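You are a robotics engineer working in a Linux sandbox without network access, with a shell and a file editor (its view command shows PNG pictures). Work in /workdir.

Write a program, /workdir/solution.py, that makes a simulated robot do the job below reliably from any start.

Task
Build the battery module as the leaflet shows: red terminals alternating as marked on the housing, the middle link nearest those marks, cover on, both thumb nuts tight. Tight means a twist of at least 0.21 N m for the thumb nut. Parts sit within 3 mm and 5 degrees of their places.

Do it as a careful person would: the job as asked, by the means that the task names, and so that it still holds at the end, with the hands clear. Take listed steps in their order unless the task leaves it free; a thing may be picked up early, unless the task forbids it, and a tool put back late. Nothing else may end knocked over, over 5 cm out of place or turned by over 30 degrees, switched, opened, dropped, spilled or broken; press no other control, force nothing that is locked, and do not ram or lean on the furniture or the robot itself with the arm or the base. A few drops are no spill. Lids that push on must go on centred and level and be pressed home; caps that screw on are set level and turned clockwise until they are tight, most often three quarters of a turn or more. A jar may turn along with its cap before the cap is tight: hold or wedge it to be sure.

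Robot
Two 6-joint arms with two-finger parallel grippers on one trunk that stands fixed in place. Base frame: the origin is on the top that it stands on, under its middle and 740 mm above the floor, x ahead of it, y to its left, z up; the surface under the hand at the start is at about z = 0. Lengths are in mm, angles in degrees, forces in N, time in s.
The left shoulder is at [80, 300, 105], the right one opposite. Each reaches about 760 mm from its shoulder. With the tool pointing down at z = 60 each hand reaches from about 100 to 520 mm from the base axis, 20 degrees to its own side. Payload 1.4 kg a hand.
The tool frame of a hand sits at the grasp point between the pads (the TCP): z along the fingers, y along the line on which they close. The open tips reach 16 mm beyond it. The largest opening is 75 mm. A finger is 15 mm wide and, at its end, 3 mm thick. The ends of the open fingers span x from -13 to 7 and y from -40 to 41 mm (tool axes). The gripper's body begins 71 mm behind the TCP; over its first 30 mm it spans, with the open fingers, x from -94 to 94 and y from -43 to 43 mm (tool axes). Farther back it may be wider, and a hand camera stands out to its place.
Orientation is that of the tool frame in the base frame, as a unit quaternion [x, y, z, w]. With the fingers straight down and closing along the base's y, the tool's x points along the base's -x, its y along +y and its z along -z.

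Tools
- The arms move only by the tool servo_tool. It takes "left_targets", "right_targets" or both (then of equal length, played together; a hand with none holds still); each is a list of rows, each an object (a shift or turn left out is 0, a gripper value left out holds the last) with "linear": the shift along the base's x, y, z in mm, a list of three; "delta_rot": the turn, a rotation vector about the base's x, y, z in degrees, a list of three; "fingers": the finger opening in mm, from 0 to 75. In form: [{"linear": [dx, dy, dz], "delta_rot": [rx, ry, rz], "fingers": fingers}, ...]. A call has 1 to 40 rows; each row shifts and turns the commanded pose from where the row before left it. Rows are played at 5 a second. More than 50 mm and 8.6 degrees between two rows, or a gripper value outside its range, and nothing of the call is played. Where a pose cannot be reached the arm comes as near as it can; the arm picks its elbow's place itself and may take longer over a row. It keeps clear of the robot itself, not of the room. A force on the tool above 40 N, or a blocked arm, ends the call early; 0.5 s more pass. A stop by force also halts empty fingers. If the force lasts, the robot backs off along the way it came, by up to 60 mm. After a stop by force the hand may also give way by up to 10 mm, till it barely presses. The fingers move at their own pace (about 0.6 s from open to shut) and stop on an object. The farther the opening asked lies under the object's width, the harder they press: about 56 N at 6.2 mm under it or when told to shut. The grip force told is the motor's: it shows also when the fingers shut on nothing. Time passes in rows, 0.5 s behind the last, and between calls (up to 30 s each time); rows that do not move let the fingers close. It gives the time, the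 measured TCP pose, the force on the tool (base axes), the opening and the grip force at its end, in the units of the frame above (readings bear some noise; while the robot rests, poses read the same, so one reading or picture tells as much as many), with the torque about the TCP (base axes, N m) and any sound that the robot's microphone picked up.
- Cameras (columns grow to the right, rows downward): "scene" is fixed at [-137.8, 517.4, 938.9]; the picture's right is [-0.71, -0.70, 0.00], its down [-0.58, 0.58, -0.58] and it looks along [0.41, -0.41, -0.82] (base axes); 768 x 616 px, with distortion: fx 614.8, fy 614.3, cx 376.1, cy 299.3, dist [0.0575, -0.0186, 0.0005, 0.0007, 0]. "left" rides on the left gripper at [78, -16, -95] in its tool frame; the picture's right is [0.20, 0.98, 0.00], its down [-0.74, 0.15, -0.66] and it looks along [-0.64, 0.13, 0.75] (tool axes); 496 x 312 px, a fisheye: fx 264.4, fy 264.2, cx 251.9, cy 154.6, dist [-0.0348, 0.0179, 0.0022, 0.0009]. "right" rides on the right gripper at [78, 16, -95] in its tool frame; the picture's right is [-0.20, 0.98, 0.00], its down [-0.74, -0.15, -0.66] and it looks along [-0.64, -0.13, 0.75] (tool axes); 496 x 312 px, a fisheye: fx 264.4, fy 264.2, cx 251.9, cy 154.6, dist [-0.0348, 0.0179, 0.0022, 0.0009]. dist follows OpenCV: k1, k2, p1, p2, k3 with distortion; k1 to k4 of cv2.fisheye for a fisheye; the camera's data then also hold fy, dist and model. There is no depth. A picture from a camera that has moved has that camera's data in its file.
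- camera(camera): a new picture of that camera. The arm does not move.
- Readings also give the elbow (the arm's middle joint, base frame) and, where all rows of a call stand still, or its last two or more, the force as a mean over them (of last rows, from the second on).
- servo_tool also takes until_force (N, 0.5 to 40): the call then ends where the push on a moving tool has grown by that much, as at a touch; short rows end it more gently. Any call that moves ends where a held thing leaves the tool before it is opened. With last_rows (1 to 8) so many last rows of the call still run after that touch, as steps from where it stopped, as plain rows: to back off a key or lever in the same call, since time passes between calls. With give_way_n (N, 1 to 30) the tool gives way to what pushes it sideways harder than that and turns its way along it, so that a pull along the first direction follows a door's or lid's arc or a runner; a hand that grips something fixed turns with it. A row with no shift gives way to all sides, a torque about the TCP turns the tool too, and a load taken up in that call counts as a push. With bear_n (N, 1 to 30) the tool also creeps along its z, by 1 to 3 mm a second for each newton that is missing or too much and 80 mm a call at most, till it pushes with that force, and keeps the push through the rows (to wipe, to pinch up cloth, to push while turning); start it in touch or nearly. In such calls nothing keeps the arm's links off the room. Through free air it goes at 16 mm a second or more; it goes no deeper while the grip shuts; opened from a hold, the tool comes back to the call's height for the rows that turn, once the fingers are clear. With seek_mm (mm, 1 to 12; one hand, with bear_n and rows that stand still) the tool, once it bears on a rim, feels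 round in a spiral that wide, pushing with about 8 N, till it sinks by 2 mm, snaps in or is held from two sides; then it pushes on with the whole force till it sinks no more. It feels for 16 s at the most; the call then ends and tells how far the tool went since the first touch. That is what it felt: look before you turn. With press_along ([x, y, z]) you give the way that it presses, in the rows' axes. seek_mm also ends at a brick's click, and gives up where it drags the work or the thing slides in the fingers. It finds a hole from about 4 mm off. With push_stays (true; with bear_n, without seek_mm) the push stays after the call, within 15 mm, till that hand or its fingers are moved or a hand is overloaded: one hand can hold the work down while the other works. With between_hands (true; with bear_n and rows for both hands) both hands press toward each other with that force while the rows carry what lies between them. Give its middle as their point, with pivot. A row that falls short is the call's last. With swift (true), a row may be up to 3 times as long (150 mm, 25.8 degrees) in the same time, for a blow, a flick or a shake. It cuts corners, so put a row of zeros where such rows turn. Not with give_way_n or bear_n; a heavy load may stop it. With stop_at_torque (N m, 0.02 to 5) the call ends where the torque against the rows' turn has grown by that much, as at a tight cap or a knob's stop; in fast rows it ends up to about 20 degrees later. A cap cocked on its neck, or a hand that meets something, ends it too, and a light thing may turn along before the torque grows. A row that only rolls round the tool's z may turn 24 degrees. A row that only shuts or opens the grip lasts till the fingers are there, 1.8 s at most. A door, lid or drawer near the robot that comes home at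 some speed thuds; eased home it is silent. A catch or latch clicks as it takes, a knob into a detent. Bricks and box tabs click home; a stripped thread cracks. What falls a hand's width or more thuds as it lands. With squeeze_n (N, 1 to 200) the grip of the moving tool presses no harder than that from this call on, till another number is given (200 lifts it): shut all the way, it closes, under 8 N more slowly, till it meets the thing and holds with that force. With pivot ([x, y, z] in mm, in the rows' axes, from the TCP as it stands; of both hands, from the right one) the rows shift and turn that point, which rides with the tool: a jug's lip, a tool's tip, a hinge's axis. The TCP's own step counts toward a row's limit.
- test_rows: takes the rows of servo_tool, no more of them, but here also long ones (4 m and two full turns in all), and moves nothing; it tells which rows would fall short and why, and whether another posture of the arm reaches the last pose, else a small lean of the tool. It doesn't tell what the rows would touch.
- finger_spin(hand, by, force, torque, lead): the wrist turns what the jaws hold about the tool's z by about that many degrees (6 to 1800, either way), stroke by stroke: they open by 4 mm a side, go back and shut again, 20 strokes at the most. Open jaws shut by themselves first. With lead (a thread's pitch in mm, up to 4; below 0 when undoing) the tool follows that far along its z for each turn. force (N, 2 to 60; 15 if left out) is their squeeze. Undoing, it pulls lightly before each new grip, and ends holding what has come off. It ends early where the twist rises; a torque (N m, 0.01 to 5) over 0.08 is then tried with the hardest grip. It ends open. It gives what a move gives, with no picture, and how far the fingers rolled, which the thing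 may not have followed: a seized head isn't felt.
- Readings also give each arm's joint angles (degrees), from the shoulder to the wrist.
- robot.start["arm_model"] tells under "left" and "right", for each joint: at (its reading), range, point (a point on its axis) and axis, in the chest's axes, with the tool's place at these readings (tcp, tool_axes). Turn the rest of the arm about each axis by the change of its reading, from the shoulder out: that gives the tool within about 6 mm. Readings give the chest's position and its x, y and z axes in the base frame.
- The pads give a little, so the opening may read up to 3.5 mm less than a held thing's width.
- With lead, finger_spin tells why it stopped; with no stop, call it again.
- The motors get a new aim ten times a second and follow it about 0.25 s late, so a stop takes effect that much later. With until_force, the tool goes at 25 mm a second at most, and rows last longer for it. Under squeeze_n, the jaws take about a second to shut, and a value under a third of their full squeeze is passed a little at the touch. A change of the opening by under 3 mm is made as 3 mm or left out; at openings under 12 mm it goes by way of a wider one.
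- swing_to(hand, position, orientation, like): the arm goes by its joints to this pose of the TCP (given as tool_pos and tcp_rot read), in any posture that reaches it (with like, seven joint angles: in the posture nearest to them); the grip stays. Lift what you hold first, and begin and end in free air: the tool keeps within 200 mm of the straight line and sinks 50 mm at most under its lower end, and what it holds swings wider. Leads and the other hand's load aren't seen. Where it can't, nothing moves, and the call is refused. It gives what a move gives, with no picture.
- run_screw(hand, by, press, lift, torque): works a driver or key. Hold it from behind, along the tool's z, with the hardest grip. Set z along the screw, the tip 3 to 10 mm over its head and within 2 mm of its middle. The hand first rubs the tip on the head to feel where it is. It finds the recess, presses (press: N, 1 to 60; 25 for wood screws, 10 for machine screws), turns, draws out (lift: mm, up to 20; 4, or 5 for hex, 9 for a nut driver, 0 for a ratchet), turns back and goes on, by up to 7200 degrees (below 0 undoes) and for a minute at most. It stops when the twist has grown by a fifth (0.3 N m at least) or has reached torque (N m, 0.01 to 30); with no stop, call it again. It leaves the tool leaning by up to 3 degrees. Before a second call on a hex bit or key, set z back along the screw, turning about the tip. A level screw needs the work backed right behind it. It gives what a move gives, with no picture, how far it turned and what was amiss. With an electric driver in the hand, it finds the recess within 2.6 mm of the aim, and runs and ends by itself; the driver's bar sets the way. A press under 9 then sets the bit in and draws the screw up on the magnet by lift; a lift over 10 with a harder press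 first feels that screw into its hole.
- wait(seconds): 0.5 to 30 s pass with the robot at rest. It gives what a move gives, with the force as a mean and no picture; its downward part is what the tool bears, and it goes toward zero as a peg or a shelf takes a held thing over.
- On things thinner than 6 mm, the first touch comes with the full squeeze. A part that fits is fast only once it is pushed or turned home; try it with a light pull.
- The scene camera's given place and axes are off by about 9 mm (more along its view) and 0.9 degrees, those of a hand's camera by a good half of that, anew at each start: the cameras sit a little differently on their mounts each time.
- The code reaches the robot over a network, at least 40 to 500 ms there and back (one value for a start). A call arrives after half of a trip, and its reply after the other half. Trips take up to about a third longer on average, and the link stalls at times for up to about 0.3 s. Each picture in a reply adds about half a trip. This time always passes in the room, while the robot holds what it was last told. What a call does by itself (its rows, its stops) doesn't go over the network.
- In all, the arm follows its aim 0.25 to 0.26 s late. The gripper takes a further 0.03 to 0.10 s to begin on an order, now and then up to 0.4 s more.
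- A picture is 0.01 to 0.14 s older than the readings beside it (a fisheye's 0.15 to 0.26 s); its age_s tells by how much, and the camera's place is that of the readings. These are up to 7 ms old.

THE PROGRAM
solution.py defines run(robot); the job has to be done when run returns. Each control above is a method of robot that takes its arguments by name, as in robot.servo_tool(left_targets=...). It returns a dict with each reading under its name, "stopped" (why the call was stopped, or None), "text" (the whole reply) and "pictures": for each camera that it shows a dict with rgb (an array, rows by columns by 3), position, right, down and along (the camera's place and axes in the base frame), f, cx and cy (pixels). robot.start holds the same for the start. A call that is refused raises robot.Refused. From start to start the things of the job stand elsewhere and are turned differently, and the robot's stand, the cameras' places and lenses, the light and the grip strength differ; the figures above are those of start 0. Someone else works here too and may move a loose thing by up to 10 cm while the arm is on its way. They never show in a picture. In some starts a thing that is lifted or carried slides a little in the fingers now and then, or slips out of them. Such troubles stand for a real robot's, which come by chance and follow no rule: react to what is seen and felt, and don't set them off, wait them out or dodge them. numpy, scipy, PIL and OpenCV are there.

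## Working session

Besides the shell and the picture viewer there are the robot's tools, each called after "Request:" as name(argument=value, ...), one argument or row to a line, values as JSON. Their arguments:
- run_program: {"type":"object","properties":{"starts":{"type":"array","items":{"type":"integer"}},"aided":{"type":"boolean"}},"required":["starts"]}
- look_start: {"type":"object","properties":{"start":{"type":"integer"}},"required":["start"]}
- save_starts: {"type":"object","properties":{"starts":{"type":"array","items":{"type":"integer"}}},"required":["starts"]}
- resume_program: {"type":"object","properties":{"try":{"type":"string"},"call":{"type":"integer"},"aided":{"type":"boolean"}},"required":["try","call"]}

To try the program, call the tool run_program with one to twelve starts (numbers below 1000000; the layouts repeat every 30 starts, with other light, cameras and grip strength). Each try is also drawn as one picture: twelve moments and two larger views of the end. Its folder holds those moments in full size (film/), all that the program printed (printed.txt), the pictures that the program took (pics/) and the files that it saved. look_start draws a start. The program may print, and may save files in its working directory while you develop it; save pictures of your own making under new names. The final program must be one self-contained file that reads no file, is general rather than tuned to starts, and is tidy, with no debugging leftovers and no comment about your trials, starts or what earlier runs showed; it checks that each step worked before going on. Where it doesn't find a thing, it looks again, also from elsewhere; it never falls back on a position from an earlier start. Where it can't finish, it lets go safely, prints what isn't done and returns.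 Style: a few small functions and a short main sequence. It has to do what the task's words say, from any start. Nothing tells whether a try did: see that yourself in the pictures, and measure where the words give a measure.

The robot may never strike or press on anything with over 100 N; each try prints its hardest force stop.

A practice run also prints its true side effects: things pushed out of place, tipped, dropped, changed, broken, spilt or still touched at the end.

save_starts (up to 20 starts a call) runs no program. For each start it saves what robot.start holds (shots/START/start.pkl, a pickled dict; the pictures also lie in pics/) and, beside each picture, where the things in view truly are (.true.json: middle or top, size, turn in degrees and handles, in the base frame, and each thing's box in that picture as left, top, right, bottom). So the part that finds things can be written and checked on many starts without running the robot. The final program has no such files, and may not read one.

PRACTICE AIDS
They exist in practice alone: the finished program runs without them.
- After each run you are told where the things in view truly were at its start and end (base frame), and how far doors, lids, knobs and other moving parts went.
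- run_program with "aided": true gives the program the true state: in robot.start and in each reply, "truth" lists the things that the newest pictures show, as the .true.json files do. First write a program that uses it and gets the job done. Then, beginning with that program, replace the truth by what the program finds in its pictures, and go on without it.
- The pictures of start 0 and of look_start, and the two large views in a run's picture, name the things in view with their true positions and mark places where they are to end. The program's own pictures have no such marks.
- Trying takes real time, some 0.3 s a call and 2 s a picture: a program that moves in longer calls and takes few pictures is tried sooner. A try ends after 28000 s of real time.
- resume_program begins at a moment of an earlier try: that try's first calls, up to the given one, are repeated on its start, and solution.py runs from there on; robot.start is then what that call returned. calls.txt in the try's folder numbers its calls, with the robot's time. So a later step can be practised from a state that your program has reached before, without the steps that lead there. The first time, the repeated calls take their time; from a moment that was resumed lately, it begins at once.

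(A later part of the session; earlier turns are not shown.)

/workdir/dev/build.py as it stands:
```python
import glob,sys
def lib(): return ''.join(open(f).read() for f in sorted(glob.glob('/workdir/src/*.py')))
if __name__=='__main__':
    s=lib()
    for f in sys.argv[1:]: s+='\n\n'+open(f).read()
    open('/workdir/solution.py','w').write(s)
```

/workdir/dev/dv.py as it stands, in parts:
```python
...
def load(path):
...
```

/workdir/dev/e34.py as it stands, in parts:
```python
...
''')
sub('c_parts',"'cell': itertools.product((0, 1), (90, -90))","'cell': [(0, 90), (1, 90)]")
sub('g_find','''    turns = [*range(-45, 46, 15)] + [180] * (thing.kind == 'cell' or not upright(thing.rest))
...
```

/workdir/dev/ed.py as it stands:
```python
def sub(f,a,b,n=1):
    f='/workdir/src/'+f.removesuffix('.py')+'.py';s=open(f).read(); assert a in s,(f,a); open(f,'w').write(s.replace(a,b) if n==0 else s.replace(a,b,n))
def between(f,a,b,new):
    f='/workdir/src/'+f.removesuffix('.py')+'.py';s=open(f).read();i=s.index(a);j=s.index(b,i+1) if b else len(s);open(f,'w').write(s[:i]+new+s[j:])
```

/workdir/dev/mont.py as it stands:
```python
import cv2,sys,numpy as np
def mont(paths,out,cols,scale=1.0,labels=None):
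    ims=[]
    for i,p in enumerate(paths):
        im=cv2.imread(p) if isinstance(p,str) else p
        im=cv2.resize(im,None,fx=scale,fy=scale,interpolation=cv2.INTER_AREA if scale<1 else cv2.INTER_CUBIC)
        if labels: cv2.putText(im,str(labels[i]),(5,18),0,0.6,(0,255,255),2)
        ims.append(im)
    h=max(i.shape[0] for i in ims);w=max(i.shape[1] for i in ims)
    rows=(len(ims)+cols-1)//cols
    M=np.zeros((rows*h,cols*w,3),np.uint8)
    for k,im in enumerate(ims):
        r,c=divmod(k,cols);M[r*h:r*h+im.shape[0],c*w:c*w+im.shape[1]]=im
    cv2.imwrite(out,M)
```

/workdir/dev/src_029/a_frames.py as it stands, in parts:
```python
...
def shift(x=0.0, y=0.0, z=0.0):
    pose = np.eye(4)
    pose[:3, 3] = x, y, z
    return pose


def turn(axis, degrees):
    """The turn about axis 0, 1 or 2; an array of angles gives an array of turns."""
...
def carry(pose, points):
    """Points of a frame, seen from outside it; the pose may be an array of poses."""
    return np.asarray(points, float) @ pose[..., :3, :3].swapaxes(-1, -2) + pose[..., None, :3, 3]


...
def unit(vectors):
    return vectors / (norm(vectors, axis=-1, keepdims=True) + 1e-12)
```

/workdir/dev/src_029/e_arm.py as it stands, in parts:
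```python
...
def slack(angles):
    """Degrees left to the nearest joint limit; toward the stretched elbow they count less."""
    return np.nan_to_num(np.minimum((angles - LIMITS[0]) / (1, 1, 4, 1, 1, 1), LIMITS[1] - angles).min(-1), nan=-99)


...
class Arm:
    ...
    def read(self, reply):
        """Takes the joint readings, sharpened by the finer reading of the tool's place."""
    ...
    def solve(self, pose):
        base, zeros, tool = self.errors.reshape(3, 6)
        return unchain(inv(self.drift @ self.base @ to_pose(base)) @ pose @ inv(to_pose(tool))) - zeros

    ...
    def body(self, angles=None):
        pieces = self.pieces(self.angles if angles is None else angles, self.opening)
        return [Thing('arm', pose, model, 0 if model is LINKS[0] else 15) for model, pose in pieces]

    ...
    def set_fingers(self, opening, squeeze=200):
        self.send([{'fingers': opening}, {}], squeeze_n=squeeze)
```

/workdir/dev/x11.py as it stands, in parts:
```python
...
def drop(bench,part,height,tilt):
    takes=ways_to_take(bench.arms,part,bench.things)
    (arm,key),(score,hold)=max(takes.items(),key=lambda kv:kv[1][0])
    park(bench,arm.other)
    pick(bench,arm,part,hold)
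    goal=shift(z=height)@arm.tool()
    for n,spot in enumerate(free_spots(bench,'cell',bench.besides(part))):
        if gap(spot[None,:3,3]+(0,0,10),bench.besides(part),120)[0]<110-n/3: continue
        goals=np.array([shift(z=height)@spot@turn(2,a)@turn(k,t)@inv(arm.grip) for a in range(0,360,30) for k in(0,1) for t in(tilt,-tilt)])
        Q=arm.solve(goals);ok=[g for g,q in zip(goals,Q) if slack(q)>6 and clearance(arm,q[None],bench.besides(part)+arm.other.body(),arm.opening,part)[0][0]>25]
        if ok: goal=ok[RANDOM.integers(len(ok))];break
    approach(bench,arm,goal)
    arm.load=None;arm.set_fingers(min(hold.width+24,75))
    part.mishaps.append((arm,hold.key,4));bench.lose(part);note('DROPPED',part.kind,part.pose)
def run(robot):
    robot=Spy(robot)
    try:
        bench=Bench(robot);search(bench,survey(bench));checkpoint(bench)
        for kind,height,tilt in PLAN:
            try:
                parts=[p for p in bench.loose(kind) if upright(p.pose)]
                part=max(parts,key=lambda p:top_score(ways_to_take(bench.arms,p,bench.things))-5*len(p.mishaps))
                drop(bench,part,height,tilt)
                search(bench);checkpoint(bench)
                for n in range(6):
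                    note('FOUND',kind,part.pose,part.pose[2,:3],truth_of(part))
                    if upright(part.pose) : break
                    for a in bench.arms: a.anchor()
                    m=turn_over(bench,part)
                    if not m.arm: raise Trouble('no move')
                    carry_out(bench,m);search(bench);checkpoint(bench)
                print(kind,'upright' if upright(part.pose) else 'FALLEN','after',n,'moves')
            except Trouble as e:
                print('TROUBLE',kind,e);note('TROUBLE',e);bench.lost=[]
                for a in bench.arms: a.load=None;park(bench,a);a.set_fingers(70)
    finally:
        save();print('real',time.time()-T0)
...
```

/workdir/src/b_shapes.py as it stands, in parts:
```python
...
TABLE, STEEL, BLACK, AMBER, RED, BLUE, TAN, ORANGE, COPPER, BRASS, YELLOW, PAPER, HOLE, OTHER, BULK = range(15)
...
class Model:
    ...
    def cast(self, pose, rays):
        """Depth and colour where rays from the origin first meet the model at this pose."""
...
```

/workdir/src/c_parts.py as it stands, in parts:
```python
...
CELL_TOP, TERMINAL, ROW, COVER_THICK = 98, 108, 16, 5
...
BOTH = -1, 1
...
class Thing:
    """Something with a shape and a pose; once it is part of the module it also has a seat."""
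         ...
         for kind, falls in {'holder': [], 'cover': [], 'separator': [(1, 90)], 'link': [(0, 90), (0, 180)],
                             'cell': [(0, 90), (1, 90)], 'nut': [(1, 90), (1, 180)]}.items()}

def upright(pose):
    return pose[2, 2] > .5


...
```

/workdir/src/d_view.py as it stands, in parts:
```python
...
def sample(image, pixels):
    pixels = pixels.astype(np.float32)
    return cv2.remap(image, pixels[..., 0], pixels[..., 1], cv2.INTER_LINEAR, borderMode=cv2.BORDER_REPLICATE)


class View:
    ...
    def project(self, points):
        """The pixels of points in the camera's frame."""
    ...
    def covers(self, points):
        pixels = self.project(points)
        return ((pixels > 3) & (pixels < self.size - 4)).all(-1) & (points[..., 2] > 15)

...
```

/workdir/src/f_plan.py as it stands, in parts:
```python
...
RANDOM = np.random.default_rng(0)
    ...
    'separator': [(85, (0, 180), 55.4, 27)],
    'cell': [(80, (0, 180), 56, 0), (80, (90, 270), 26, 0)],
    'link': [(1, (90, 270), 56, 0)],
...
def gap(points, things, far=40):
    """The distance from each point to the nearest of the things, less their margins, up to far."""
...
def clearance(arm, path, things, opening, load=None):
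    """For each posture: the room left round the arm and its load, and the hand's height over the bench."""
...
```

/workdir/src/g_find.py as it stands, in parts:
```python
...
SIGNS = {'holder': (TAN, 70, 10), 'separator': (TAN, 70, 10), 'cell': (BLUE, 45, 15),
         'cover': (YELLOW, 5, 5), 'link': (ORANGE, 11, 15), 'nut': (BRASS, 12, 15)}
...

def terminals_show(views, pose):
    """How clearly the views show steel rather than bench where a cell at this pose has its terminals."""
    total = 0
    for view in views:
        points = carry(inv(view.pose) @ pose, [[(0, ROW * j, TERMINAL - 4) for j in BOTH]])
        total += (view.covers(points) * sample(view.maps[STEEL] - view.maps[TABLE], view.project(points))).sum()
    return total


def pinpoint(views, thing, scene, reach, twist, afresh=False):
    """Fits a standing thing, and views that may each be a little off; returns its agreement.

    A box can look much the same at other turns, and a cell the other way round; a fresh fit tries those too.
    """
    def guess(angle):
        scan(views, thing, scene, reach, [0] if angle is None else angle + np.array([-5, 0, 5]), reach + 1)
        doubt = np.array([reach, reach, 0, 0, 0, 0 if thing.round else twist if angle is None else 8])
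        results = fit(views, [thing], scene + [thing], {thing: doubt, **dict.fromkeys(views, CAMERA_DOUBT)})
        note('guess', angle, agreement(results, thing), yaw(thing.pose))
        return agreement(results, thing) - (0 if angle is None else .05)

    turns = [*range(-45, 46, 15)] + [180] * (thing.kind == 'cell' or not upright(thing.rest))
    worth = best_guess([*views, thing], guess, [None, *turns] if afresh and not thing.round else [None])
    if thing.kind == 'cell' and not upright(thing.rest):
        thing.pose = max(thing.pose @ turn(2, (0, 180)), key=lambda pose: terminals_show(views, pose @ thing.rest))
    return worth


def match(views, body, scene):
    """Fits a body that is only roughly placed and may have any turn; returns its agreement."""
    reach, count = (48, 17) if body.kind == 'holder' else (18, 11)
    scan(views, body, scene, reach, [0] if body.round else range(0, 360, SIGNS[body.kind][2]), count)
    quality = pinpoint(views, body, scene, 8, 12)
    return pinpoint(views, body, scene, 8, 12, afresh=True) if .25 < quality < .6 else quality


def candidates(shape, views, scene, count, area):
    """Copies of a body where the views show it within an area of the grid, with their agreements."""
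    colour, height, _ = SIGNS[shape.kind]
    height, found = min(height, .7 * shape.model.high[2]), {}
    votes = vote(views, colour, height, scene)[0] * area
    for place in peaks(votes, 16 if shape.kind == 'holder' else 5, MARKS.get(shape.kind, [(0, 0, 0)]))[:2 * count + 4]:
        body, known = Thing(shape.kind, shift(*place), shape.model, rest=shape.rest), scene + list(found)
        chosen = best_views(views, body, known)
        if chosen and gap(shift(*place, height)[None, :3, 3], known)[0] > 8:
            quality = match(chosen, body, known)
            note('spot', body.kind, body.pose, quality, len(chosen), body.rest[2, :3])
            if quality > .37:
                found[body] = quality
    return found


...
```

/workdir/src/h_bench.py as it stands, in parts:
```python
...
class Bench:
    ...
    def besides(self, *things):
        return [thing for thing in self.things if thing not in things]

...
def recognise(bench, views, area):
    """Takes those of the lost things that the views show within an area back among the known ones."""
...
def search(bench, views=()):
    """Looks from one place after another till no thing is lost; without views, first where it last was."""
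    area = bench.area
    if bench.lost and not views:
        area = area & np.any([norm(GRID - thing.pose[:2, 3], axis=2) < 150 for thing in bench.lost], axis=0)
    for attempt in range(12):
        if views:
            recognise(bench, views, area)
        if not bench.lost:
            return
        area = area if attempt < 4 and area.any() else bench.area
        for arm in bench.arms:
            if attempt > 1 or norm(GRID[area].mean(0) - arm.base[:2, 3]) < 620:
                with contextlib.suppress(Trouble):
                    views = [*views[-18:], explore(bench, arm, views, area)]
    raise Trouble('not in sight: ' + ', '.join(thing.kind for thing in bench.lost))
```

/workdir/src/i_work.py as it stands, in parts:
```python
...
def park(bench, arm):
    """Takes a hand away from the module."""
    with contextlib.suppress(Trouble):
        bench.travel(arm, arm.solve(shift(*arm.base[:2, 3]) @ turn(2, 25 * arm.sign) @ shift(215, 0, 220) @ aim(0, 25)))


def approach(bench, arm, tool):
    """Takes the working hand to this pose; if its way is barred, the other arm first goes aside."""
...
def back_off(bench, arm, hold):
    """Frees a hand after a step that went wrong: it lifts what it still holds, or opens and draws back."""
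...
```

Request:
run_program(
  starts=[0,1],
  aided=true,
)

```text
start 0: the program ran to its end; ended at 562 s after 185 calls; force stops 0; side effects: none; picture: runs/031_start0/film.png
truly, at the start (base frame, mm): small cell middle [134.0, 155.0, 54.0], turned 142.0 degrees; small cell middle [282.0, 525.0, 54.0], turned 6.0 degrees; small cell middle [491.0, 20.0, 54.0], turned -24.0 degrees; small cell middle [347.0, 517.0, 54.0], turned 37.0 degrees; cell separator middle [473.0, -123.0, 55.0], turned -100.0 degrees; cell link middle [175.0, -104.0, 9.0], turned -78.0 degrees; cell separator middle [466.0, -165.0, 55.0], turned -100.0 degrees; cell link middle [218.0, -160.0, 9.0], turned 179.0 degrees; cell separator middle [458.0, -206.0, 55.0], turned -100.0 degrees; cell link middle [266.0, -312.0, 9.0], turned 105.0 degrees; module cover middle [237.0, 210.0, 13.0], turned -79.0 degrees; thumb nut middle [405.0, 307.0, 8.0], turned 102.0 degrees; thumb nut middle [109.0, -101.0, 8.0], turned 172.0 degrees; slotted holder middle [466.0, -165.0, 17.0], turned -100.0 degrees; module housing middle [373.0, 100.0, 77.0], turned -90.0 degrees; leaflet middle [640.0, 11.0, 133.0], turned -90.0 degrees
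truly, at the end (base frame, mm): small cell middle [134.0, 155.0, 54.0], turned 142.0 degrees; small cell middle [188.0, 494.0, 13.0], turned -166.0 degrees; small cell middle [491.0, 20.0, 54.0], turned -24.0 degrees; small cell middle [347.0, 517.0, 54.0], turned 37.0 degrees; cell separator middle [473.0, -123.0, 55.0], turned -100.0 degrees; cell link middle [180.0, -98.0, 9.0], turned -78.0 degrees; cell separator middle [466.0, -165.0, 55.0], turned -100.0 degrees; cell link middle [220.0, -159.0, 9.0], turned 178.0 degrees; cell separator middle [356.0, -186.0, 47.0], turned -101.0 degrees; cell link middle [266.0, -312.0, 9.0], turned 105.0 degrees; module cover middle [237.0, 210.0, 13.0], turned -79.0 degrees; thumb nut middle [405.0, 306.0, 8.0], turned 103.0 degrees; thumb nut middle [111.0, -103.0, 8.0], turned 172.0 degrees; module housing middle [373.0, 100.0, 77.0], turned -90.0 degrees; slotted holder middle [466.0, -165.0, 17.0], turned -100.0 degrees; leaflet middle [640.0, 11.0, 133.0], turned -90.0 degrees
link upright after 0 moves
nut upright after 0 moves
Mishap: the cell is no longer where it was
Mishap: a move fell short
Mishap: a move fell short
Mishap: stopped in row 6 (left hand): the held thing left the tool; the commanded pose is now the measured one
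Mishap: the cell stands otherwise than it seemed
Mishap: the cell is no longer where it was
cell FALLEN after 5 moves
separator upright after 0 moves
link upright after 0 moves
nut upright after 0 moves
real 446.08507323265076

start 1: the program ran to its end; ended at 506 s after 172 calls; force stops 0; side effects: mod cell1 was dropped, not set down; mod nut1 was dropped, not set down; mod nut0 was dropped, not set down; picture: runs/031_start1/film.png
truly, at the start (base frame, mm): small cell middle [471.0, 233.0, 54.0], turned 34.0 degrees; small cell middle [281.0, 514.0, 54.0], turned -113.0 degrees; small cell middle [579.0, 472.0, 54.0], turned -169.0 degrees; small cell middle [299.0, 435.0, 54.0], turned -15.0 degrees; cell separator middle [396.0, 10.0, 55.0], turned -79.0 degrees; cell link middle [147.0, 96.0, 9.0], turned -6.0 degrees; cell separator middle [403.0, -31.0, 55.0], turned -79.0 degrees; cell link middle [321.0, -80.0, 9.0], turned -100.0 degrees; cell separator middle [411.0, -73.0, 55.0], turned -79.0 degrees; cell link middle [168.0, -188.0, 9.0], turned -6.0 degrees; module cover middle [222.0, 310.0, 13.0], turned -84.0 degrees; thumb nut middle [482.0, 332.0, 8.0], turned -31.0 degrees; thumb nut middle [243.0, 102.0, 8.0], turned 27.0 degrees; module housing middle [373.0, 200.0, 77.0], turned -90.0 degrees; leaflet middle [632.0, 209.0, 133.0], turned -91.0 degrees; slotted holder middle [403.0, -31.0, 17.0], turned -79.0 degrees
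truly, at the end (base frame, mm): small cell middle [471.0, 233.0, 54.0], turned 34.0 degrees; small cell middle [201.0, 449.0, 16.0], turned -89.0 degrees; small cell middle [579.0, 472.0, 54.0], turned -169.0 degrees; small cell middle [278.0, 337.0, 54.0], turned 14.0 degrees; cell separator middle [396.0, 10.0, 55.0], turned -79.0 degrees; cell link middle [147.0, 94.0, 9.0], turned -6.0 degrees; cell separator middle [404.0, -31.0, 55.0], turned -79.0 degrees; cell link middle [321.0, -80.0, 9.0], turned -100.0 degrees; cell separator middle [397.0, -75.0, 57.0], turned -79.0 degrees; cell link middle [161.0, 1.0, 9.0], turned 59.0 degrees; module cover middle [222.0, 310.0, 13.0], turned -84.0 degrees; thumb nut middle [485.0, 332.0, 8.0], turned -42.0 degrees; thumb nut middle [243.0, 101.0, 8.0], turned 18.0 degrees; module housing middle [373.0, 200.0, 77.0], turned -90.0 degrees; leaflet middle [632.0, 209.0, 133.0], turned -91.0 degrees; slotted holder middle [404.0, -31.0, 17.0], turned -79.0 degrees
link upright after 0 moves
Mishap: the nut is no longer where it was
nut upright after 1 moves
TROUBLE cell stopped in row 6 (left hand): the held thing left the tool; the commanded pose is now the measured one
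separator upright after 0 moves
link upright after 1 moves
nut upright after 0 moves
real 445.73903799057007
```

```bash
cd /workdir/runs; grep -v -E "register|guess|housing|leaflet|spot|checkpoint" 031_start0/notes.txt | cut -c1-250 | sed 's/array//g'
```

```text
[30 c81 r71] locate link 0.73 [-0.3 0.4 0 0 0 -0.6] [-0.1 -1.1 0.8 0.2 0 -0.2] 0.73
[32 c86 r75] locate link 0.77 [0.4 -0.2 0 0 0 0 ] [0 -0.1 0.1 0.1 0 0 ] 0.77
[35 c95 r81] gripped 17.00 55.70 [0.2 -0.8 0 0.1 0 0.2]
[38 c104 r91] DROPPED link [213.8 -160.2 124.1 0.7 -0.3 -2.2]
[42 c112 r103] FOUND link [212 -158.2 0 0 0 176.9] [0 0 1.] [(([175., -104., 9.]), -78.0, 0), (([220., -159., 9.]), 178.0, 0), (([266., -312., 9.]), 105.0, 0)]
[46 c131 r117] locate nut 0.75 [0.2 1.5 0 0 0 0 ] [-0.1 -1.4 1 0.2 0 0 ] 0.75
[48 c136 r120] locate nut 0.71 [0.3 -0.1 0 0 0 0 ] [0 -0.3 0.2 0 0 0 ] 0.71
[51 c145 r126] gripped 26.60 55.30 [-0.6 0 1.2 0.1 0.2 -0.1]
[54 c153 r135] DROPPED nut [105.9 -102.8 128.4 -0.3 0 0 ]
[58 c162 r144] FOUND nut [103.9 -101.7 0 0 0 0 ] [0 0 1.] [(([405., 307., 8.]), 102.0, 0), (([111., -103., 8.]), 172.0, 0)]
[62 c177 r154] locate cell 0.79 [-1.3 -3.3 0 0 0 0.3] [0 0.4 -0.2 0.3 0.3 0.5] 0.79
[64 c182 r156] locate cell 0.78 [0.6 -0.3 0 0 0 -0.3] [0 0.2 0 0.3 0.2 0.2] 0.78
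[67 c191 r160] gripped 55.70 55.80 [0.3 0.6 1.2 0 -0.1 0.1]
[70 c200 r170] DROPPED cell [280.1 513.4 90.4 -1.9 0.5 4.8]
[72 c202 r174] FOUND cell [245.8 504.1 12.8 118.9 16.4 -118.9] [-1 0 0.] [(([134., 155., 54.]), 142.0, 0), (([191., 494., 13.]), -127.0, 90), (([491., 20., 54.]), -24.0, 0), (([347., 517., 54.]), 37.0, 0)]
[72 c202 r174] MOVE cell left (80,180,-42) 60 0 0 0 -3.22 [245.8 504.1 12.8 118.9 16.4 -118.9] [388.9 405 0 0 0 81.9]
[76 c216 r183] locate cell 0.26 [0 -2.5 96.3 -179.4 0 0 ] [0.1 -0.7 0.3 0.4 0.1 0 ] 0.26 0.17 0.19
[76 c216 r183] MISHAP the cell is no longer where it was
[82 c235 r196] FOUND cell [241.9 509.9 12.8 119.2 15.9 -119.2] [-1 0 0.] [(([134., 155., 54.]), 142.0, 0), (([191., 494., 13.]), -127.0, 90), (([491., 20., 54.]), -24.0, 0), (([347., 517., 54.]), 37.0, 0)]
[82 c235 r196] MOVE cell left (80,0,54) 60 0 0 0 -2.81 [241.9 509.9 12.8 119.2 15.9 -119.2] [218.5 -20 0 0 0 -125.8]
[85 c253 r207] MISHAP a move fell short
[89 c261 r212] FOUND cell [241.9 509.9 12.8 119.2 15.9 -119.2] [-1 0 0.] [(([134., 155., 54.]), 142.0, 0), (([191., 494., 13.]), -127.0, 90), (([491., 20., 54.]), -24.0, 0), (([347., 517., 54.]), 37.0, 0)]
[89 c261 r213] MOVE cell left (80,0,66) 60 0 0 0 -4.58 [241.9 509.9 12.8 119.2 15.9 -119.2] [451.6 427.4 0 0 0 49.4]
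[93 c273 r222] locate cell 0.68 [0 7.3 -3.2 -0.2 0 0 ] [0.1 0.3 -1.1 0 0 0 ] 0.68 0.11 0.41
[94 c276 r224] MISHAP a move fell short
[99 c291 r233] FOUND cell [246.9 503.7 12.8 119 16.1 -119 ] [-1 0 -0.] [(([134., 155., 54.]), 142.0, 0), (([191., 494., 13.]), -127.0, 90), (([491., 20., 54.]), -24.0, 0), (([347., 517., 54.]), 37.0, 0)]
[99 c291 r234] MOVE cell left (80,180,-60) 60 0 0 0 -5.28 [246.9 503.7 12.8 119 16.1 -119 ] [192.6 445.2 0 0 0 -10.1]
[104 c315 r249] locate cell 0.48 [0 -1.1 -1 0.1 0 0 ] [0.1 -0.7 0.3 0 0 0 ] 0.48 0.18 0.15
[106 c320 r253] locate cell 0.43 [0 -0.8 0.6 -0.2 0 0 ] [-0.1 0.5 0 0.1 0 0 ] 0.43
[111 c337 r260] gripped 55.70 55.50 [-0.2 0.9 -0.8 -0.3 -0.3 0 ]
[112 c340 r262] MISHAP stopped in row 6 (left hand): the held thing left the tool; the commanded pose is now the measured one
[120 c361 r278] FOUND cell [350 494.9 27.7 72.9 63.3 63.3] [0 1 0.] [(([134., 155., 54.]), 142.0, 0), (([188., 494., 13.]), -166.0, 90), (([491., 20., 54.]), -24.0, 0), (([347., 517., 54.]), 37.0, 0)]
[120 c361 r281] MOVE cell left (80,270,108) 60 0 0 0 -16.29 [350 494.9 27.7 72.9 63.3 63.3] [140.6 445.8 27.7 70.1 68 68 ]
[124 c382 r295] locate cell 0.38 [15.8 -14.9 -10.1 -3 3 -90 ] [0 0.2 0 0 0 0 ] 0.29 0.38 0.10
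[124 c382 r295] MISHAP the cell stands otherwise than it seemed
[128 c397 r303] FOUND cell [342.2 512 12.8 3.3 90 -3.3] [-1 0 0.] [(([134., 155., 54.]), 142.0, 0), (([188., 494., 13.]), -166.0, 90), (([491., 20., 54.]), -24.0, 0), (([347., 517., 54.]), 37.0, 0)]
[128 c397 r306] MOVE cell left (80,0,99) 60 0 0 0 -17.61 [342.2 512 12.8 3.3 90 -3.3] [199 362.2 12.8 -45.5 81.4 45.5]
[132 c413 r318] locate cell 0.31 [0 10.6 -11.6 17.7 0 0 ] [0.1 0 0 0 0 0 ] 0.31 0.20 0.11
[132 c413 r318] MISHAP the cell is no longer where it was
[142 c443 r338] locate separator 0.90 [-1.7 -4.6 0 0 0 0.3] [-0.1 -1.2 0.8 0.5 0.1 0.2] 0.90
[145 c451 r345] locate separator 0.78 [0.8 -0.4 0 0 0 -0.2] [0 -0.3 0.2 0 0 -0.1] 0.78
[149 c464 r353] gripped 3.20 55.90 [0.8 -0.2 0.7 0.1 0.1 0 ]
[152 c474 r367] DROPPED separator [455.6 -211.4 114.8 0.5 -0.7 -101 ]
[154 c477 r370] FOUND separator [347 -184.1 8 0 0 -102.1] [0 0 1.] [(([473., -123., 55.]), -100.0, 0), (([466., -165., 55.]), -100.0, 0), (([356., -186., 47.]), -101.0, 180)]
[158 c486 r377] locate link 0.63 [-1.3 0.5 0 0 0 0 ] [-0.1 -1.3 1 0.2 0 0 ] 0.63
[161 c494 r382] locate link 0.74 [0.1 0 0 0 0 0.2] [0 0.1 0 0.1 0 0 ] 0.74
[165 c507 r390] gripped 17.00 55.80 [-0.1 0.8 0.2 -0.1 0 0 ]
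[168 c515 r398] DROPPED link [174.8 -98.4 143.1 0.8 -0.2 -78.8]
[171 c520 r405] FOUND link [174.4 -99.3 0 0 0 101.2] [0 0 1.] [(([180., -98., 9.]), -78.0, 0), (([220., -159., 9.]), 178.0, 0), (([266., -312., 9.]), 105.0, 0)]
[175 c537 r419] locate nut 0.77 [-1.2 -2.5 0 0 0 0 ] [0.1 -0.9 0.7 0.1 0 0 ] 0.77
[177 c541 r423] locate nut 0.73 [0.2 0.4 0 0 0 0 ] [0 -0.3 0.2 0 0 0 ] 0.73
[180 c550 r431] gripped 26.20 55.80 [-0.4 0.5 -0.8 0 -0.2 -0.1]
[183 c558 r443] DROPPED nut [403.5 303.4 156.7 0 -1.3 0.2]
[185 c562 r446] FOUND nut [405 301.2 0 0 0 0 ] [0 0 1.] [(([405., 306., 8.]), 103.0, 0), (([111., -103., 8.]), 172.0, 0)]
```

```bash
cd /workdir/runs; grep -v -E "register|guess|housing|leaflet|spot|checkpoint" 031_start1/notes.txt | cut -c1-250 | sed 's/array//g'
```

```text
[30 c82 r70] locate link 0.63 [3.1 -1.6 0 0 0 0.4] [0 0 0 0.1 0 0.1] 0.63
[32 c87 r74] locate link 0.73 [0.4 -0.6 0 0 0 -0.1] [0 0 0.1 0.1 0.1 0.1] 0.73
[35 c96 r80] gripped 16.90 51.00 [-0.1 -0.3 -0.4 0 -0.1 0 ]
[38 c104 r91] DROPPED link [153.3 99.8 119.5 -0.4 0.1 -3.7]
[42 c119 r104] FOUND link [147.5 104.2 0 0 0 -3.8] [0 0 1.] [(([147., 94., 9.]), -6.0, 0), (([321., -80., 9.]), -100.0, 0), (([168., -188., 9.]), -6.0, 0)]
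[46 c139 r122] locate nut 0.71 [1.9 -0.5 0 0 0 0 ] [0 -0.5 0.3 0 0 0 ] 0.71
[48 c144 r125] locate nut 0.72 [-0.4 -0.6 0 0 0 0 ] [0 0 0 0 0 -0.] 0.72
[51 c152 r130] gripped 25.30 51.10 [1 0.3 0.6 0 0.2 0 ]
[54 c161 r142] DROPPED nut [247.5 111.5 129.2 0 0 0 ]
[58 c170 r149] FOUND nut [245.2 111.4 16.1 0 -180 0 ] [0 0 -1.] [(([482., 332., 8.]), -31.0, 0), (([243., 101., 8.]), 18.0, 0)]
[58 c170 r154] MOVE nut left (10.50,0,156) 60 0 0 0 -3.25 [245.2 111.4 16.1 0 -180 0 ] [309.8 -168 21.4 72.2 -103.6 83 ]
[62 c190 r164] locate nut 0.25 [-1.3 -1.3 0 0 0 0 ] [-0.1 -0.5 1.5 0 0 0 ] 0.25 0.04 0.22
[62 c190 r164] MISHAP the nut is no longer where it was
[70 c215 r181] FOUND nut [244.8 110.1 0 0 0 0 ] [0 0 1.] [(([482., 332., 8.]), -31.0, 0), (([243., 101., 8.]), 18.0, 0)]
[74 c228 r188] locate cell 0.81 [0.5 -0.2 0 0 0 0.1] [0.1 -1.2 0.8 0.3 0.1 0.1] 0.81
[77 c236 r192] locate cell 0.82 [0.3 1.4 0 0 0 0 ] [-0.1 0.1 0 0.3 0.1 0.1] 0.82
[80 c245 r197] gripped 55.70 50.60 [0.5 0 -0.3 0.1 -0.1 0.2]
[81 c248 r200] TROUBLE stopped in row 6 (left hand): the held thing left the tool; the commanded pose is now the measured one
[89 c263 r213] locate separator 0.89 [-2.1 8.2 0 0 0 -0.2] [-0.1 -1.5 0.9 0.2 0.2 0.3] 0.89
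[92 c272 r219] locate separator 0.87 [-1.2 0.2 0 0 0 -0.1] [0 0.2 -0.1 0 0 0 ] 0.87
[95 c280 r226] gripped 3.10 50.50 [1 -0.3 0.8 0.1 0.3 0.2]
[98 c292 r241] DROPPED separator [423.5 -58.4 110.6 -0.6 -0.7 102.6]
[118 c342 r298] FOUND separator [392.1 -38 8 0 0 161.4] [0 0 1.] [(([396., 10., 55.]), -79.0, 0), (([404., -31., 55.]), -79.0, 0), (([397., -75., 57.]), -79.0, 57)]
[122 c357 r307] locate link 0.65 [1 -2 0 0 0 -0.6] [-0.1 -1.6 1.2 0.2 0 0 ] 0.65
[125 c365 r312] locate link 0.61 [-0.4 -0.3 0 0 0 -0.3] [0 0.1 -0.1 -0.1 0 0 ] 0.61
[128 c374 r317] gripped 16.10 51.20 [0.6 -1.3 0.6 0.2 0.3 0.1]
[131 c383 r329] DROPPED link [184.4 -181.9 137.7 0.2 0.2 175.5]
[134 c388 r336] FOUND link [201.8 -182.3 8.5 1.5 -126.6 -126.6] [0 1 0.] [(([147., 94., 9.]), -6.0, 0), (([321., -80., 9.]), -100.0, 0), (([187., -180., 9.]), -1.0, 90)]
[134 c388 r336] MOVE link right (1,90,66) 60 0 0 0 -4.13 [201.8 -182.3 8.5 1.5 -126.6 -126.6] [166.3 11.2 13 17.2 -28.9 -115.8]
[138 c403 r348] locate link 0.73 [1.1 0 2.3 0 0.2 0 ] [0 -0.1 0.5 0.1 -0.1 0 ] 0.73 0.20 0.34
[140 c409 r351] locate link 0.54 [-1.3 0 0 0 -0.3 0 ] [0 -0.2 0.7 0 -0.1 0 ] 0.54
[143 c418 r356] gripped 55.00 50.60 [0.2 0.6 -0.4 0.1 0 0 ]
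[150 c437 r379] measure link 0.56 [(39, 80), (0, 0), (40, 53), (126, 158)]
[150 c437 r379] measure link 0.56 [(39, 80), (0, 0), (40, 53), (127, 158)]
[150 c437 r379] miss [1.16 0.09 -1.11 0.55 -0.36 0.31] [0.1 -0.1 -0.6 0 0.5 0.1]
[151 c442 r383] lowered -3 [0 -0.9 -1.8 -0.1 -0.1 0.1] [2.2 2.4 -0.3]
[157 c455 r396] FOUND link [168.1 7.5 0 0 0 60.8] [0 0 1.] [(([147., 94., 9.]), -6.0, 0), (([321., -80., 9.]), -100.0, 0), (([161., 1., 9.]), 59.0, 0)]
[161 c475 r413] locate nut 0.73 [2.8 -1.1 0 0 0 0 ] [0 -1.9 1.3 0.2 0 0 ] 0.73
[164 c483 r419] locate nut 0.73 [-0.1 0.5 0 0 0 0 ] [0 -0.3 0.2 0.1 0 0 ] 0.73
[167 c492 r426] gripped 25.30 51.30 [-0.3 0.1 0.3 0.1 -0.1 0 ]
[170 c502 r441] DROPPED nut [481.7 349.4 155.1 -0.1 -0.8 -0.1]
[172 c506 r446] FOUND nut [482.8 349 0 0 0 0 ] [0 0 1.] [(([485., 332., 8.]), -42.0, 0), (([243., 101., 8.]), 18.0, 0)]
```

```bash
cd /workdir/dev; python3 -c "
from mont import mont
d='/workdir/runs/031_start0/';e='/workdir/runs/031_start1/'
mont([d+'v076_loc.jpg',d+'v104_loc.jpg',d+'v124_loc.jpg',e+'v062_loc.jpg'],'a.png',2,.75)"; cd ../runs; grep spot 031_start0/notes.txt | grep -E "^\[(72|82|120) " | cut -c1-120;  grep spot 031_start1/notes.txt | grep -E "^\[(5[0-9]|6[0-9]|70) " | cut -c1-120; grep -E "^ *(85|94|112)[ :.]" 031_start0/calls.txt | cut -c1-600
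```

```text
[72 c202 r172] spot cell [348.3 510.7 0 0 0 35.9] 0.72 1 [0 0 1.]
[72 c202 r173] spot cell [221.2 481.3 0 0 0 -74.8] 0.10 1 [0 0 1.]
[72 c202 r173] spot cell [141.7 512.4 0 0 0 133.8] 0.04 1 [0 0 1.]
[72 c202 r173] spot cell [199.6 491.1 0 0 0 -164.3] 0.59 1 [-1 0 0.]
[72 c202 r173] spot cell [353.8 513 0 0 0 32.8] 0.26 1 [-1 0 0.]
[72 c202 r173] spot cell [349.9 496 0 0 0 123.9] 0.22 1 [0 1 0.]
[72 c202 r174] spot cell [203.9 447.8 0 0 0 -47.1] 0.14 1 [0 1 0.]
[72 c202 r174] spot cell [189.6 472.7 0 0 0 -74.3] 0.32 1 [0 1 0.]
[82 c235 r194] spot cell [195.6 497.3 0 0 0 -164.8] 0.70 1 [-1 0 0.]
[82 c235 r195] spot cell [353.9 541.4 0 0 0 69.7] 0.47 1 [-1 0 0.]
[82 c235 r195] spot cell [200.7 486.9 0 0 0 -74.1] 0.48 1 [0 1 0.]
[82 c235 r195] spot cell [358.9 501.1 0 0 0 -143.7] 0.31 1 [0 1 0.]
[82 c235 r196] spot cell [364.2 551.8 0 0 0 128.2] 0.50 1 [0 1 0.]
[82 c235 r196] spot cell [347.6 517.7 0 0 0 37.4] 0.71 1 [0 0 1.]
[82 c235 r196] spot cell [219.3 488.5 0 0 0 -75.2] 0.15 1 [0 0 1.]
[120 c361 r276] spot cell [197.8 490.2 0 0 0 -167.3] 0.53 1 [-1 0 0.]
[120 c361 r276] spot cell [324.3 505 0 0 0 10.2] 0.03 1 [-1 0 0.]
[120 c361 r276] spot cell [391.1 486.3 0 0 0 130.1] 0.15 1 [-1 0 0.]
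[120 c361 r276] spot cell [359.7 508.9 0 0 0 -53.6] 0.63 1 [0 0 1.]
[120 c361 r276] spot cell [179.1 485.7 0 0 0 13.7] 0.15 1 [0 0 1.]
[120 c361 r276] spot cell [158.8 493.2 0 0 0 -65.9] 0.06 1 [0 0 1.]
[120 c361 r276] spot cell [178.4 485.8 0 0 0 13.8] 0.15 1 [0 0 1.]
[120 c361 r277] spot cell [374.3 493.7 0 0 0 -105 ] 0.52 1 [0 0 1.]
[120 c361 r277] spot cell [193.4 504.6 0 0 0 -78 ] 0.26 1 [0 1 0.]
[120 c361 r277] spot cell [333.1 502.7 0 0 0 131.2] 0.02 1 [0 1 0.]
[120 c361 r277] spot cell [165.1 496.9 0 0 0 103.4] 0.22 1 [0 1 0.]
[120 c361 r277] spot cell [171.4 482.7 0 0 0 102.7] 0.23 1 [0 1 0.]
[120 c361 r278] spot cell [397.5 488.1 0 0 0 81.9] 0.64 1 [0 1 0.]
[58 c170 r149] spot nut [244.9 111.3 0 0 0 0 ] 0.80 2 [0 0 1.]
[58 c170 r149] spot nut [162.2 102.7 0 0 0 0 ] 0.18 2 [0 0 1.]
[58 c170 r149] spot nut [242.5 112 0 0 0 -20.4] 0.62 2 [-1 0 0.]
[58 c170 r149] spot nut [178.2 100.5 0 0 0 -34.4] 0.13 2 [-1 0 0.]
[58 c170 r149] spot nut [245.2 111.4 0 0 0 0 ] 0.83 2 [0 0 -1.]
[58 c170 r149] spot nut [165 106.4 0 0 0 0 ] 0.16 2 [0 0 -1.]
[70 c215 r180] spot nut [245.6 109.9 0 0 0 0 ] 0.61 2 [0 0 -1.]
[70 c215 r180] spot nut [171.6 91.6 0 0 0 0 ] 0.11 2 [0 0 -1.]
[70 c215 r180] spot nut [247.6 109.2 0 0 0 174.1] 0.48 2 [-1 0 0.]
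[70 c215 r181] spot nut [154 101.2 0 0 0 111.5] 0.08 2 [-1 0 0.]
[70 c215 r181] spot nut [244.8 110.1 0 0 0 0 ] 0.68 2 [0 0 1.]
[70 c215 r181] spot nut [171.8 92.3 0 0 0 0 ] 0.13 2 [0 0 1.]
85 252.9 s servo_tool
94 276.0 s servo_tool
112 339.5 s servo_tool
```

View /workdir/dev/a.png

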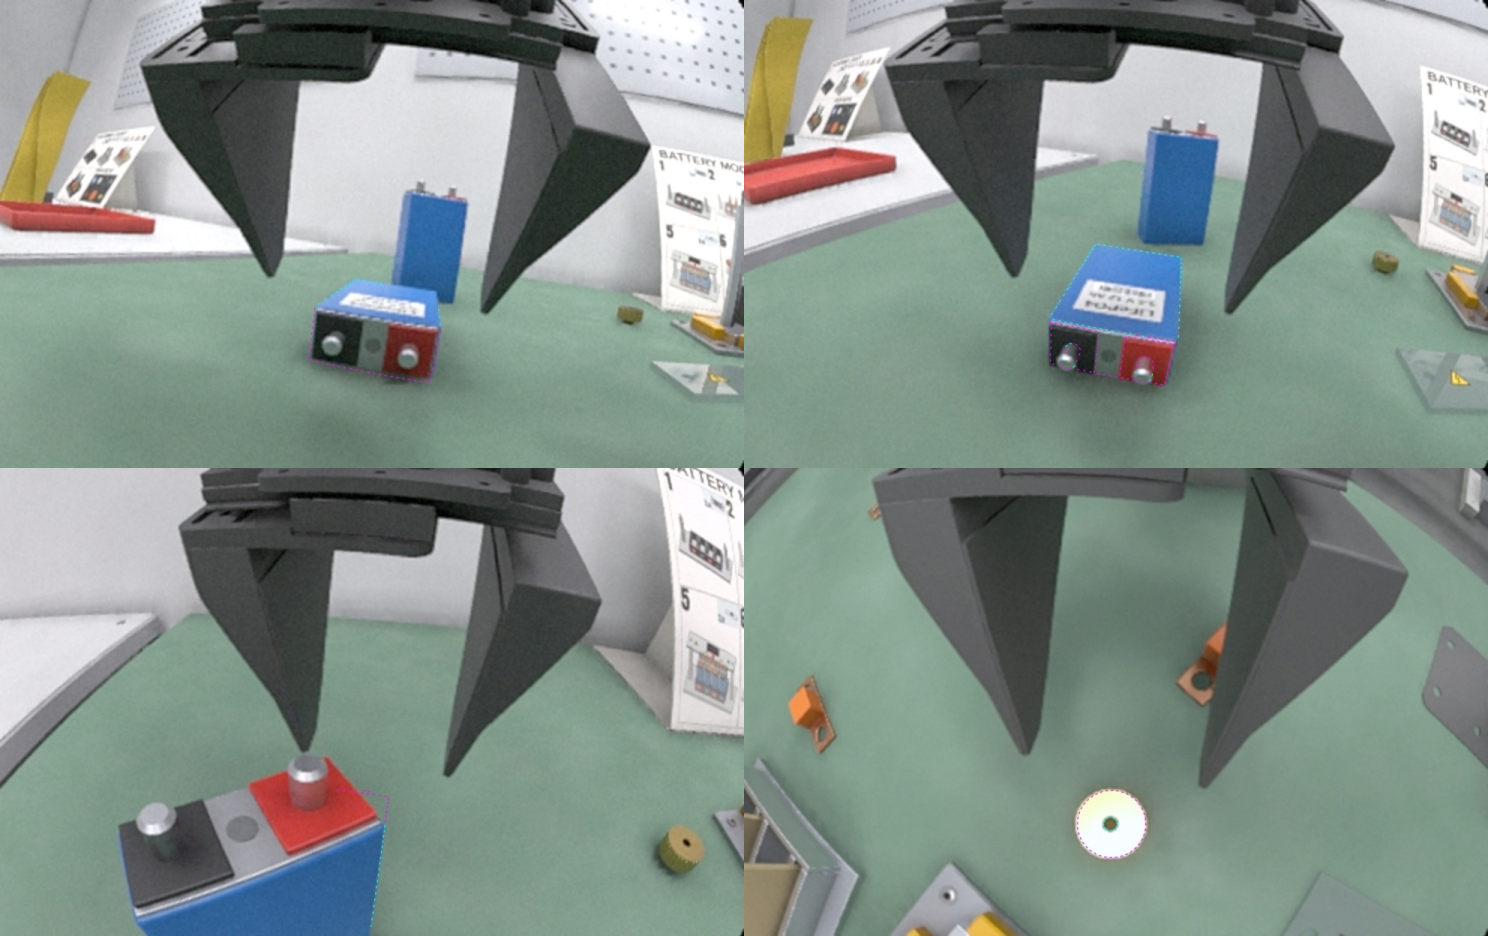

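```bash
cd /workdir/dev; cat > t60.py <<'EOF'
import pickle,sys
L=pickle.load(open('/workdir/runs/%s/log.pkl'%sys.argv[1],'rb'))
for k in map(int,sys.argv[2:]):
    n,kw,r=L[k];s='left' if 'left_targets' in kw else 'right'
    print(k,n,len(kw.get(s+'_targets',[])),r.get('stopped'),[ (a,b) for a,b in r.items() if 'reach' in a],*[r.get(s+x) for x in('_tool_pos','_grip_width','_grasp_force','_contact_force','_joint angles')],r.get('heard'))
EOF
python3 t60.py 031_start0 85 94 111 112 113 114 115 116; echo; python3 t60.py 031_start1 80 81 82 83 84
```

```text
85 servo_tool 39 None [('left hand out of reach, approached as far as the arm can', "row 37 (row 37: the arm would meet the robot's body; short by 4.0 mm and 0.0 degrees)")] [133.5, 480.4, 78.8] 74.6 0.0 [0.4, 0.2, 2.1] [-111.4, -21.6, 0.0, 146.5, 58.6, 53.3, 82.6] None
94 servo_tool 18 None [('left hand out of reach, approached as far as the arm can', "row 4 (row 4: the arm would meet the robot's body; short by 10.0 mm and 0.0 degrees)")] [160.5, 479.0, 53.3] 74.6 0.1 [-2.6, 0.6, 3.2] [-91.4, -25.7, 0.0, 148.5, 51.1, 66.7, 103.3] None
111 servo_tool 2 None [] [167.4, 482.4, 19.7] 55.7 55.5 [1.6, 0.7, -0.3] [-69.1, -21.2, 0.0, 147.2, 35.3, 66.4, -50.7] None
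112 servo_tool 6 stopped in row 6 (left hand): the held thing left the tool; the commanded pose is now the measured one [] [167.8, 483.5, 50.6] 0.0 28.3 [0.4, -0.2, 0.8] [-68.9, -24.0, 0.0, 141.4, 43.5, 66.7, -50.6] None
113 servo_tool 38 None [] [262.8, -395.6, 219.8] 51.5 0.2 [3.7, -0.7, 2.9] [-24.2, -18.0, 0.0, 98.0, 76.7, 91.4, -0.2] None
114 servo_tool 1 None [] [167.8, 483.5, 50.5] 0.0 28.4 [0.2, 0.2, -0.2] [-68.9, -24.0, 0.0, 141.4, 43.5, 66.7, -50.6] None
115 servo_tool 2 None [] [167.8, 483.5, 50.5] 12.2 0.0 [-0.6, -0.1, 1.5] [-68.9, -24.0, 0.0, 141.4, 43.5, 66.7, -50.6] None
116 servo_tool 5 None [] [156.8, 482.3, 70.7] 12.2 0.1 [2.0, -1.4, -3.9] [-71.5, -26.1, 0.0, 137.7, 50.1, 66.4, -53.1] None

80 servo_tool 2 None [] [282.4, 502.8, 90.2] 55.7 50.6 [-0.8, -0.8, 0.5] [-40.4, 2.7, 0.0, 109.0, 54.8, 100.8, 28.7] None
81 servo_tool 6 stopped in row 6 (left hand): the held thing left the tool; the commanded pose is now the measured one [] [283.6, 504.1, 119.8] 38.9 50.4 [-0.3, 0.1, -0.4] [-40.3, 2.1, 0.0, 102.9, 61.1, 101.0, 28.8] None
82 servo_tool 12 None [] [258.6, 380.8, 214.4] 38.9 51.1 [-1.1, 2.7, -8.4] [-19.3, -18.8, 0.0, 99.5, 77.8, 95.3, 6.5] None
83 servo_tool 2 None [('left hand out of reach, approached as far as the arm can', "row 1 (row 1: the arm can't take that pose from this posture; short by 0.0 mm and 3.0 degrees)")] [258.3, 381.9, 214.3] 70.0 0.0 [0.5, 1.6, -0.1] [-19.5, -18.7, 0.0, 99.4, 78.0, 95.5, 6.6] None
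84 servo_tool 4 None [] [237.5, -403.4, 219.5] 75.0 0.1 [-3.2, -0.8, -4.3] [-27.9, -23.6, 0.0, 102.0, 76.3, 92.2, -2.5] None
```

```bash
cd /workdir/dev; cat > e35.py <<'EOF'
from ed import *
sub('c_parts',"'cell': [(0, 90), (1, 90)]","'cell': itertools.product((0, 1), (90, -90))")
between('g_find','def terminals_show(','def pinpoint(','''def terminals_show(views, pose):
    """How clearly the views show steel rather than bench where a cell at this pose has its terminals."""
    total = 0
    for view in views:
        points = carry(inv(view.pose) @ pose, [(0, ROW * j, TERMINAL - 3) for j in BOTH])
        bare = view.covers(points) & (view.cast(unit(points), [Thing('cell', pose)])[1] == STEEL)
        total += (bare * sample(view.maps[STEEL] - view.maps[TABLE], view.project(points[None]))).sum()
    return total


''')
sub('g_find','''        if chosen and gap(shift(*place, height)[None, :3, 3], known)[0] > 8:
            quality = match(chosen, body, known)
''','''        if len(chosen) > fallen and gap(shift(*place, height)[None, :3, 3], known)[0] > 8:
            quality = match(chosen, body, known) - .06 * fallen
''')
sub('g_find','''    """Copies of a body where the views show it within an area of the grid, with their agreements."""
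    colour, height, _ = SIGNS[shape.kind]
    height, found = min(height, .7 * shape.model.high[2]), {}
''','''    """Copies of a body where the views show it within an area of the grid, with their agreements.

    A fallen body is the less likely one, and it has to show in more than one view.
    """
    colour, height, _ = SIGNS[shape.kind]
    height, fallen, found = min(height, .7 * shape.model.high[2]), not upright(shape.rest), {}
''')
sub('h_bench','''        if views:
            recognise(bench, views, area)
''','''        if len(views) > 1:
            recognise(bench, views, area)
''')
sub('f_plan',"'cell': [(80, (0, 180), 56, 0), (80, (90, 270), 26, 0)]","'cell': [(66, (0, 180), 56, 0), (66, (90, 270), 26, 0)]")
EOF
python3 e35.py; python3 - <<'EOF'
s=open('/workdir/dev/x11.py').read()
a=s.index("    for n,spot in enumerate(free_spots");b=s.index("    approach(bench,arm,goal)")
s=s[:a]+'''    P=np.c_[RANDOM.uniform((150,-450),(450,450),(3000,2)),np.full(3000,10)]
    G=np.minimum(gap(P,bench.besides(part),150),gap(P,[a.body()[0] for a in bench.arms],250)-90)
    for p in P[np.argsort(-G+RANDOM.uniform(0,25,len(G)))[:200]]:
        goals=np.array([shift(*p[:2],height)@turn(2,a)@turn(k,t)@inv(arm.grip) for a in range(0,360,30) for k in(0,1) for t in(tilt,-tilt)])
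        Q=arm.solve(goals);ok=[g for g,q in zip(goals,Q) if slack(q)>6 and clearance(arm,q[None],bench.besides(part)+arm.other.body(),arm.opening,part)[0][0]>25]
        if ok: goal=ok[RANDOM.integers(len(ok))];break
'''+s[b:]
s=s.replace("for a in bench.arms: a.load=None;park(bench,a);a.set_fingers(70)","for a in bench.arms: back_off(bench,a,a.hold) if a.load else 0;a.load=None;park(bench,a)")
s=s[:s.index('PLAN=')]+"PLAN=[('cell',45,50),('nut',60,110),('separator',50,45),('link',70,100),('cell',45,50),('nut',60,80)]\n"
open('/workdir/dev/x11.py','w').write(s)
EOF
python3 build.py spy.py x11.py
```

```text
(no output)
```

Request:
run_program(
  starts=[3,4],
  aided=true,
)

```text
start 3: the program ran to its end; ended at 297 s after 104 calls; force stops 0; side effects: none; picture: runs/032_start3/film.png
truly, at the start (base frame, mm): small cell middle [432.0, 171.0, 54.0], turned 120.0 degrees; small cell middle [356.0, 209.0, 54.0], turned 167.0 degrees; small cell middle [532.0, 294.0, 54.0], turned 77.0 degrees; small cell middle [460.0, 370.0, 54.0], turned 90.0 degrees; cell separator middle [426.0, -239.0, 55.0], turned -59.0 degrees; cell link middle [117.0, -77.0, 9.0], turned -7.0 degrees; cell separator middle [448.0, -274.0, 55.0], turned -58.0 degrees; cell link middle [310.0, -264.0, 9.0], turned -66.0 degrees; cell separator middle [470.0, -310.0, 55.0], turned -58.0 degrees; cell link middle [253.0, -368.0, 9.0], turned -176.0 degrees; module cover middle [230.0, 49.0, 13.0], turned 94.0 degrees; thumb nut middle [226.0, 382.0, 8.0], turned 89.0 degrees; thumb nut middle [228.0, -199.0, 8.0], turned -173.0 degrees; slotted holder middle [448.0, -274.0, 17.0], turned -58.0 degrees; module housing middle [373.0, 0.0, 77.0], turned -90.0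 degrees; leaflet middle [637.0, -40.0, 133.0], turned -89.0 degrees
truly, at the end (base frame, mm): small cell middle [432.0, 171.0, 54.0], turned 120.0 degrees; small cell middle [351.0, 211.0, 54.0], turned 167.0 degrees; small cell middle [532.0, 294.0, 54.0], turned 77.0 degrees; small cell middle [460.0, 370.0, 54.0], turned 90.0 degrees; cell separator middle [426.0, -239.0, 55.0], turned -59.0 degrees; cell link middle [117.0, -77.0, 9.0], turned -7.0 degrees; cell separator middle [448.0, -274.0, 55.0], turned -58.0 degrees; cell link middle [332.0, -361.0, 9.0], turned -71.0 degrees; cell separator middle [470.0, -310.0, 55.0], turned -58.0 degrees; cell link middle [253.0, -368.0, 9.0], turned -176.0 degrees; module cover middle [230.0, 49.0, 13.0], turned 94.0 degrees; thumb nut middle [225.0, 382.0, 8.0], turned 89.0 degrees; thumb nut middle [227.0, -199.0, 8.0], turned -173.0 degrees; module housing middle [373.0, 0.0, 77.0], turned -90.0 degrees; slotted holder middle [448.0, -274.0, 17.0], turned -58.0 degrees; leaflet middle [637.0, -40.0, 133.0], turned -89.0 degrees
TROUBLE cell stopped in row 6 (left hand): the held thing left the tool; the commanded pose is now the measured one
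nut upright after 0 moves
separator upright after 0 moves
TROUBLE link the link is no longer where it was
TROUBLE cell the cell is no longer where it was
nut upright after 0 moves
real 247.9379825592041

start 4: the program ran to its end; ended at 754 s after 251 calls; force stops 0; side effects: none; picture: runs/032_start4/film.png
truly, at the start (base frame, mm): small cell middle [354.0, 231.0, 54.0], turned -13.0 degrees; small cell middle [494.0, 268.0, 54.0], turned 94.0 degrees; small cell middle [171.0, 115.0, 54.0], turned 118.0 degrees; small cell middle [544.0, 365.0, 54.0], turned -161.0 degrees; cell separator middle [456.0, -229.0, 55.0], turned -78.0 degrees; cell link middle [79.0, -79.0, 9.0], turned -161.0 degrees; cell separator middle [465.0, -270.0, 55.0], turned -78.0 degrees; cell link middle [318.0, -294.0, 9.0], turned 89.0 degrees; cell separator middle [474.0, -311.0, 55.0], turned -78.0 degrees; cell link middle [192.0, -377.0, 9.0], turned -22.0 degrees; module cover middle [258.0, -11.0, 13.0], turned -91.0 degrees; thumb nut middle [499.0, 146.0, 8.0], turned 162.0 degrees; thumb nut middle [145.0, -132.0, 8.0], turned -169.0 degrees; slotted holder middle [465.0, -270.0, 17.0], turned -78.0 degrees; module housing middle [373.0, 0.0, 77.0], turned -90.0 degrees; leaflet middle [646.0, -6.0, 133.0], turned -88.0 degrees
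truly, at the end (base frame, mm): small cell middle [207.0, 475.0, 54.0], turned -78.0 degrees; small cell middle [494.0, 268.0, 54.0], turned 94.0 degrees; small cell middle [396.0, 510.0, 54.0], turned 40.0 degrees; small cell middle [544.0, 365.0, 54.0], turned -161.0 degrees; cell separator middle [442.0, -233.0, 57.0], turned -77.0 degrees; cell link middle [79.0, -79.0, 9.0], turned -161.0 degrees; cell separator middle [465.0, -270.0, 55.0], turned -78.0 degrees; cell link middle [320.0, -296.0, 9.0], turned 88.0 degrees; cell separator middle [474.0, -311.0, 55.0], turned -78.0 degrees; cell link middle [192.0, -377.0, 9.0], turned -22.0 degrees; module cover middle [258.0, -11.0, 13.0], turned -91.0 degrees; thumb nut middle [515.0, 96.0, 8.0], turned 93.0 degrees; slotted holder middle [465.0, -270.0, 17.0], turned -78.0 degrees; module housing middle [373.0, 0.0, 77.0], turned -90.0 degrees; leaflet middle [646.0, -7.0, 133.0], turned -88.0 degrees
Mishap: the cell stands otherwise than it seemed
Mishap: the cell stands otherwise than it seemed
cell upright after 4 moves
TROUBLE nut the nut is no longer where it was
separator upright after 0 moves
link upright after 0 moves
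cell upright after 2 moves
nut upright after 0 moves
real 655.4026477336884
```

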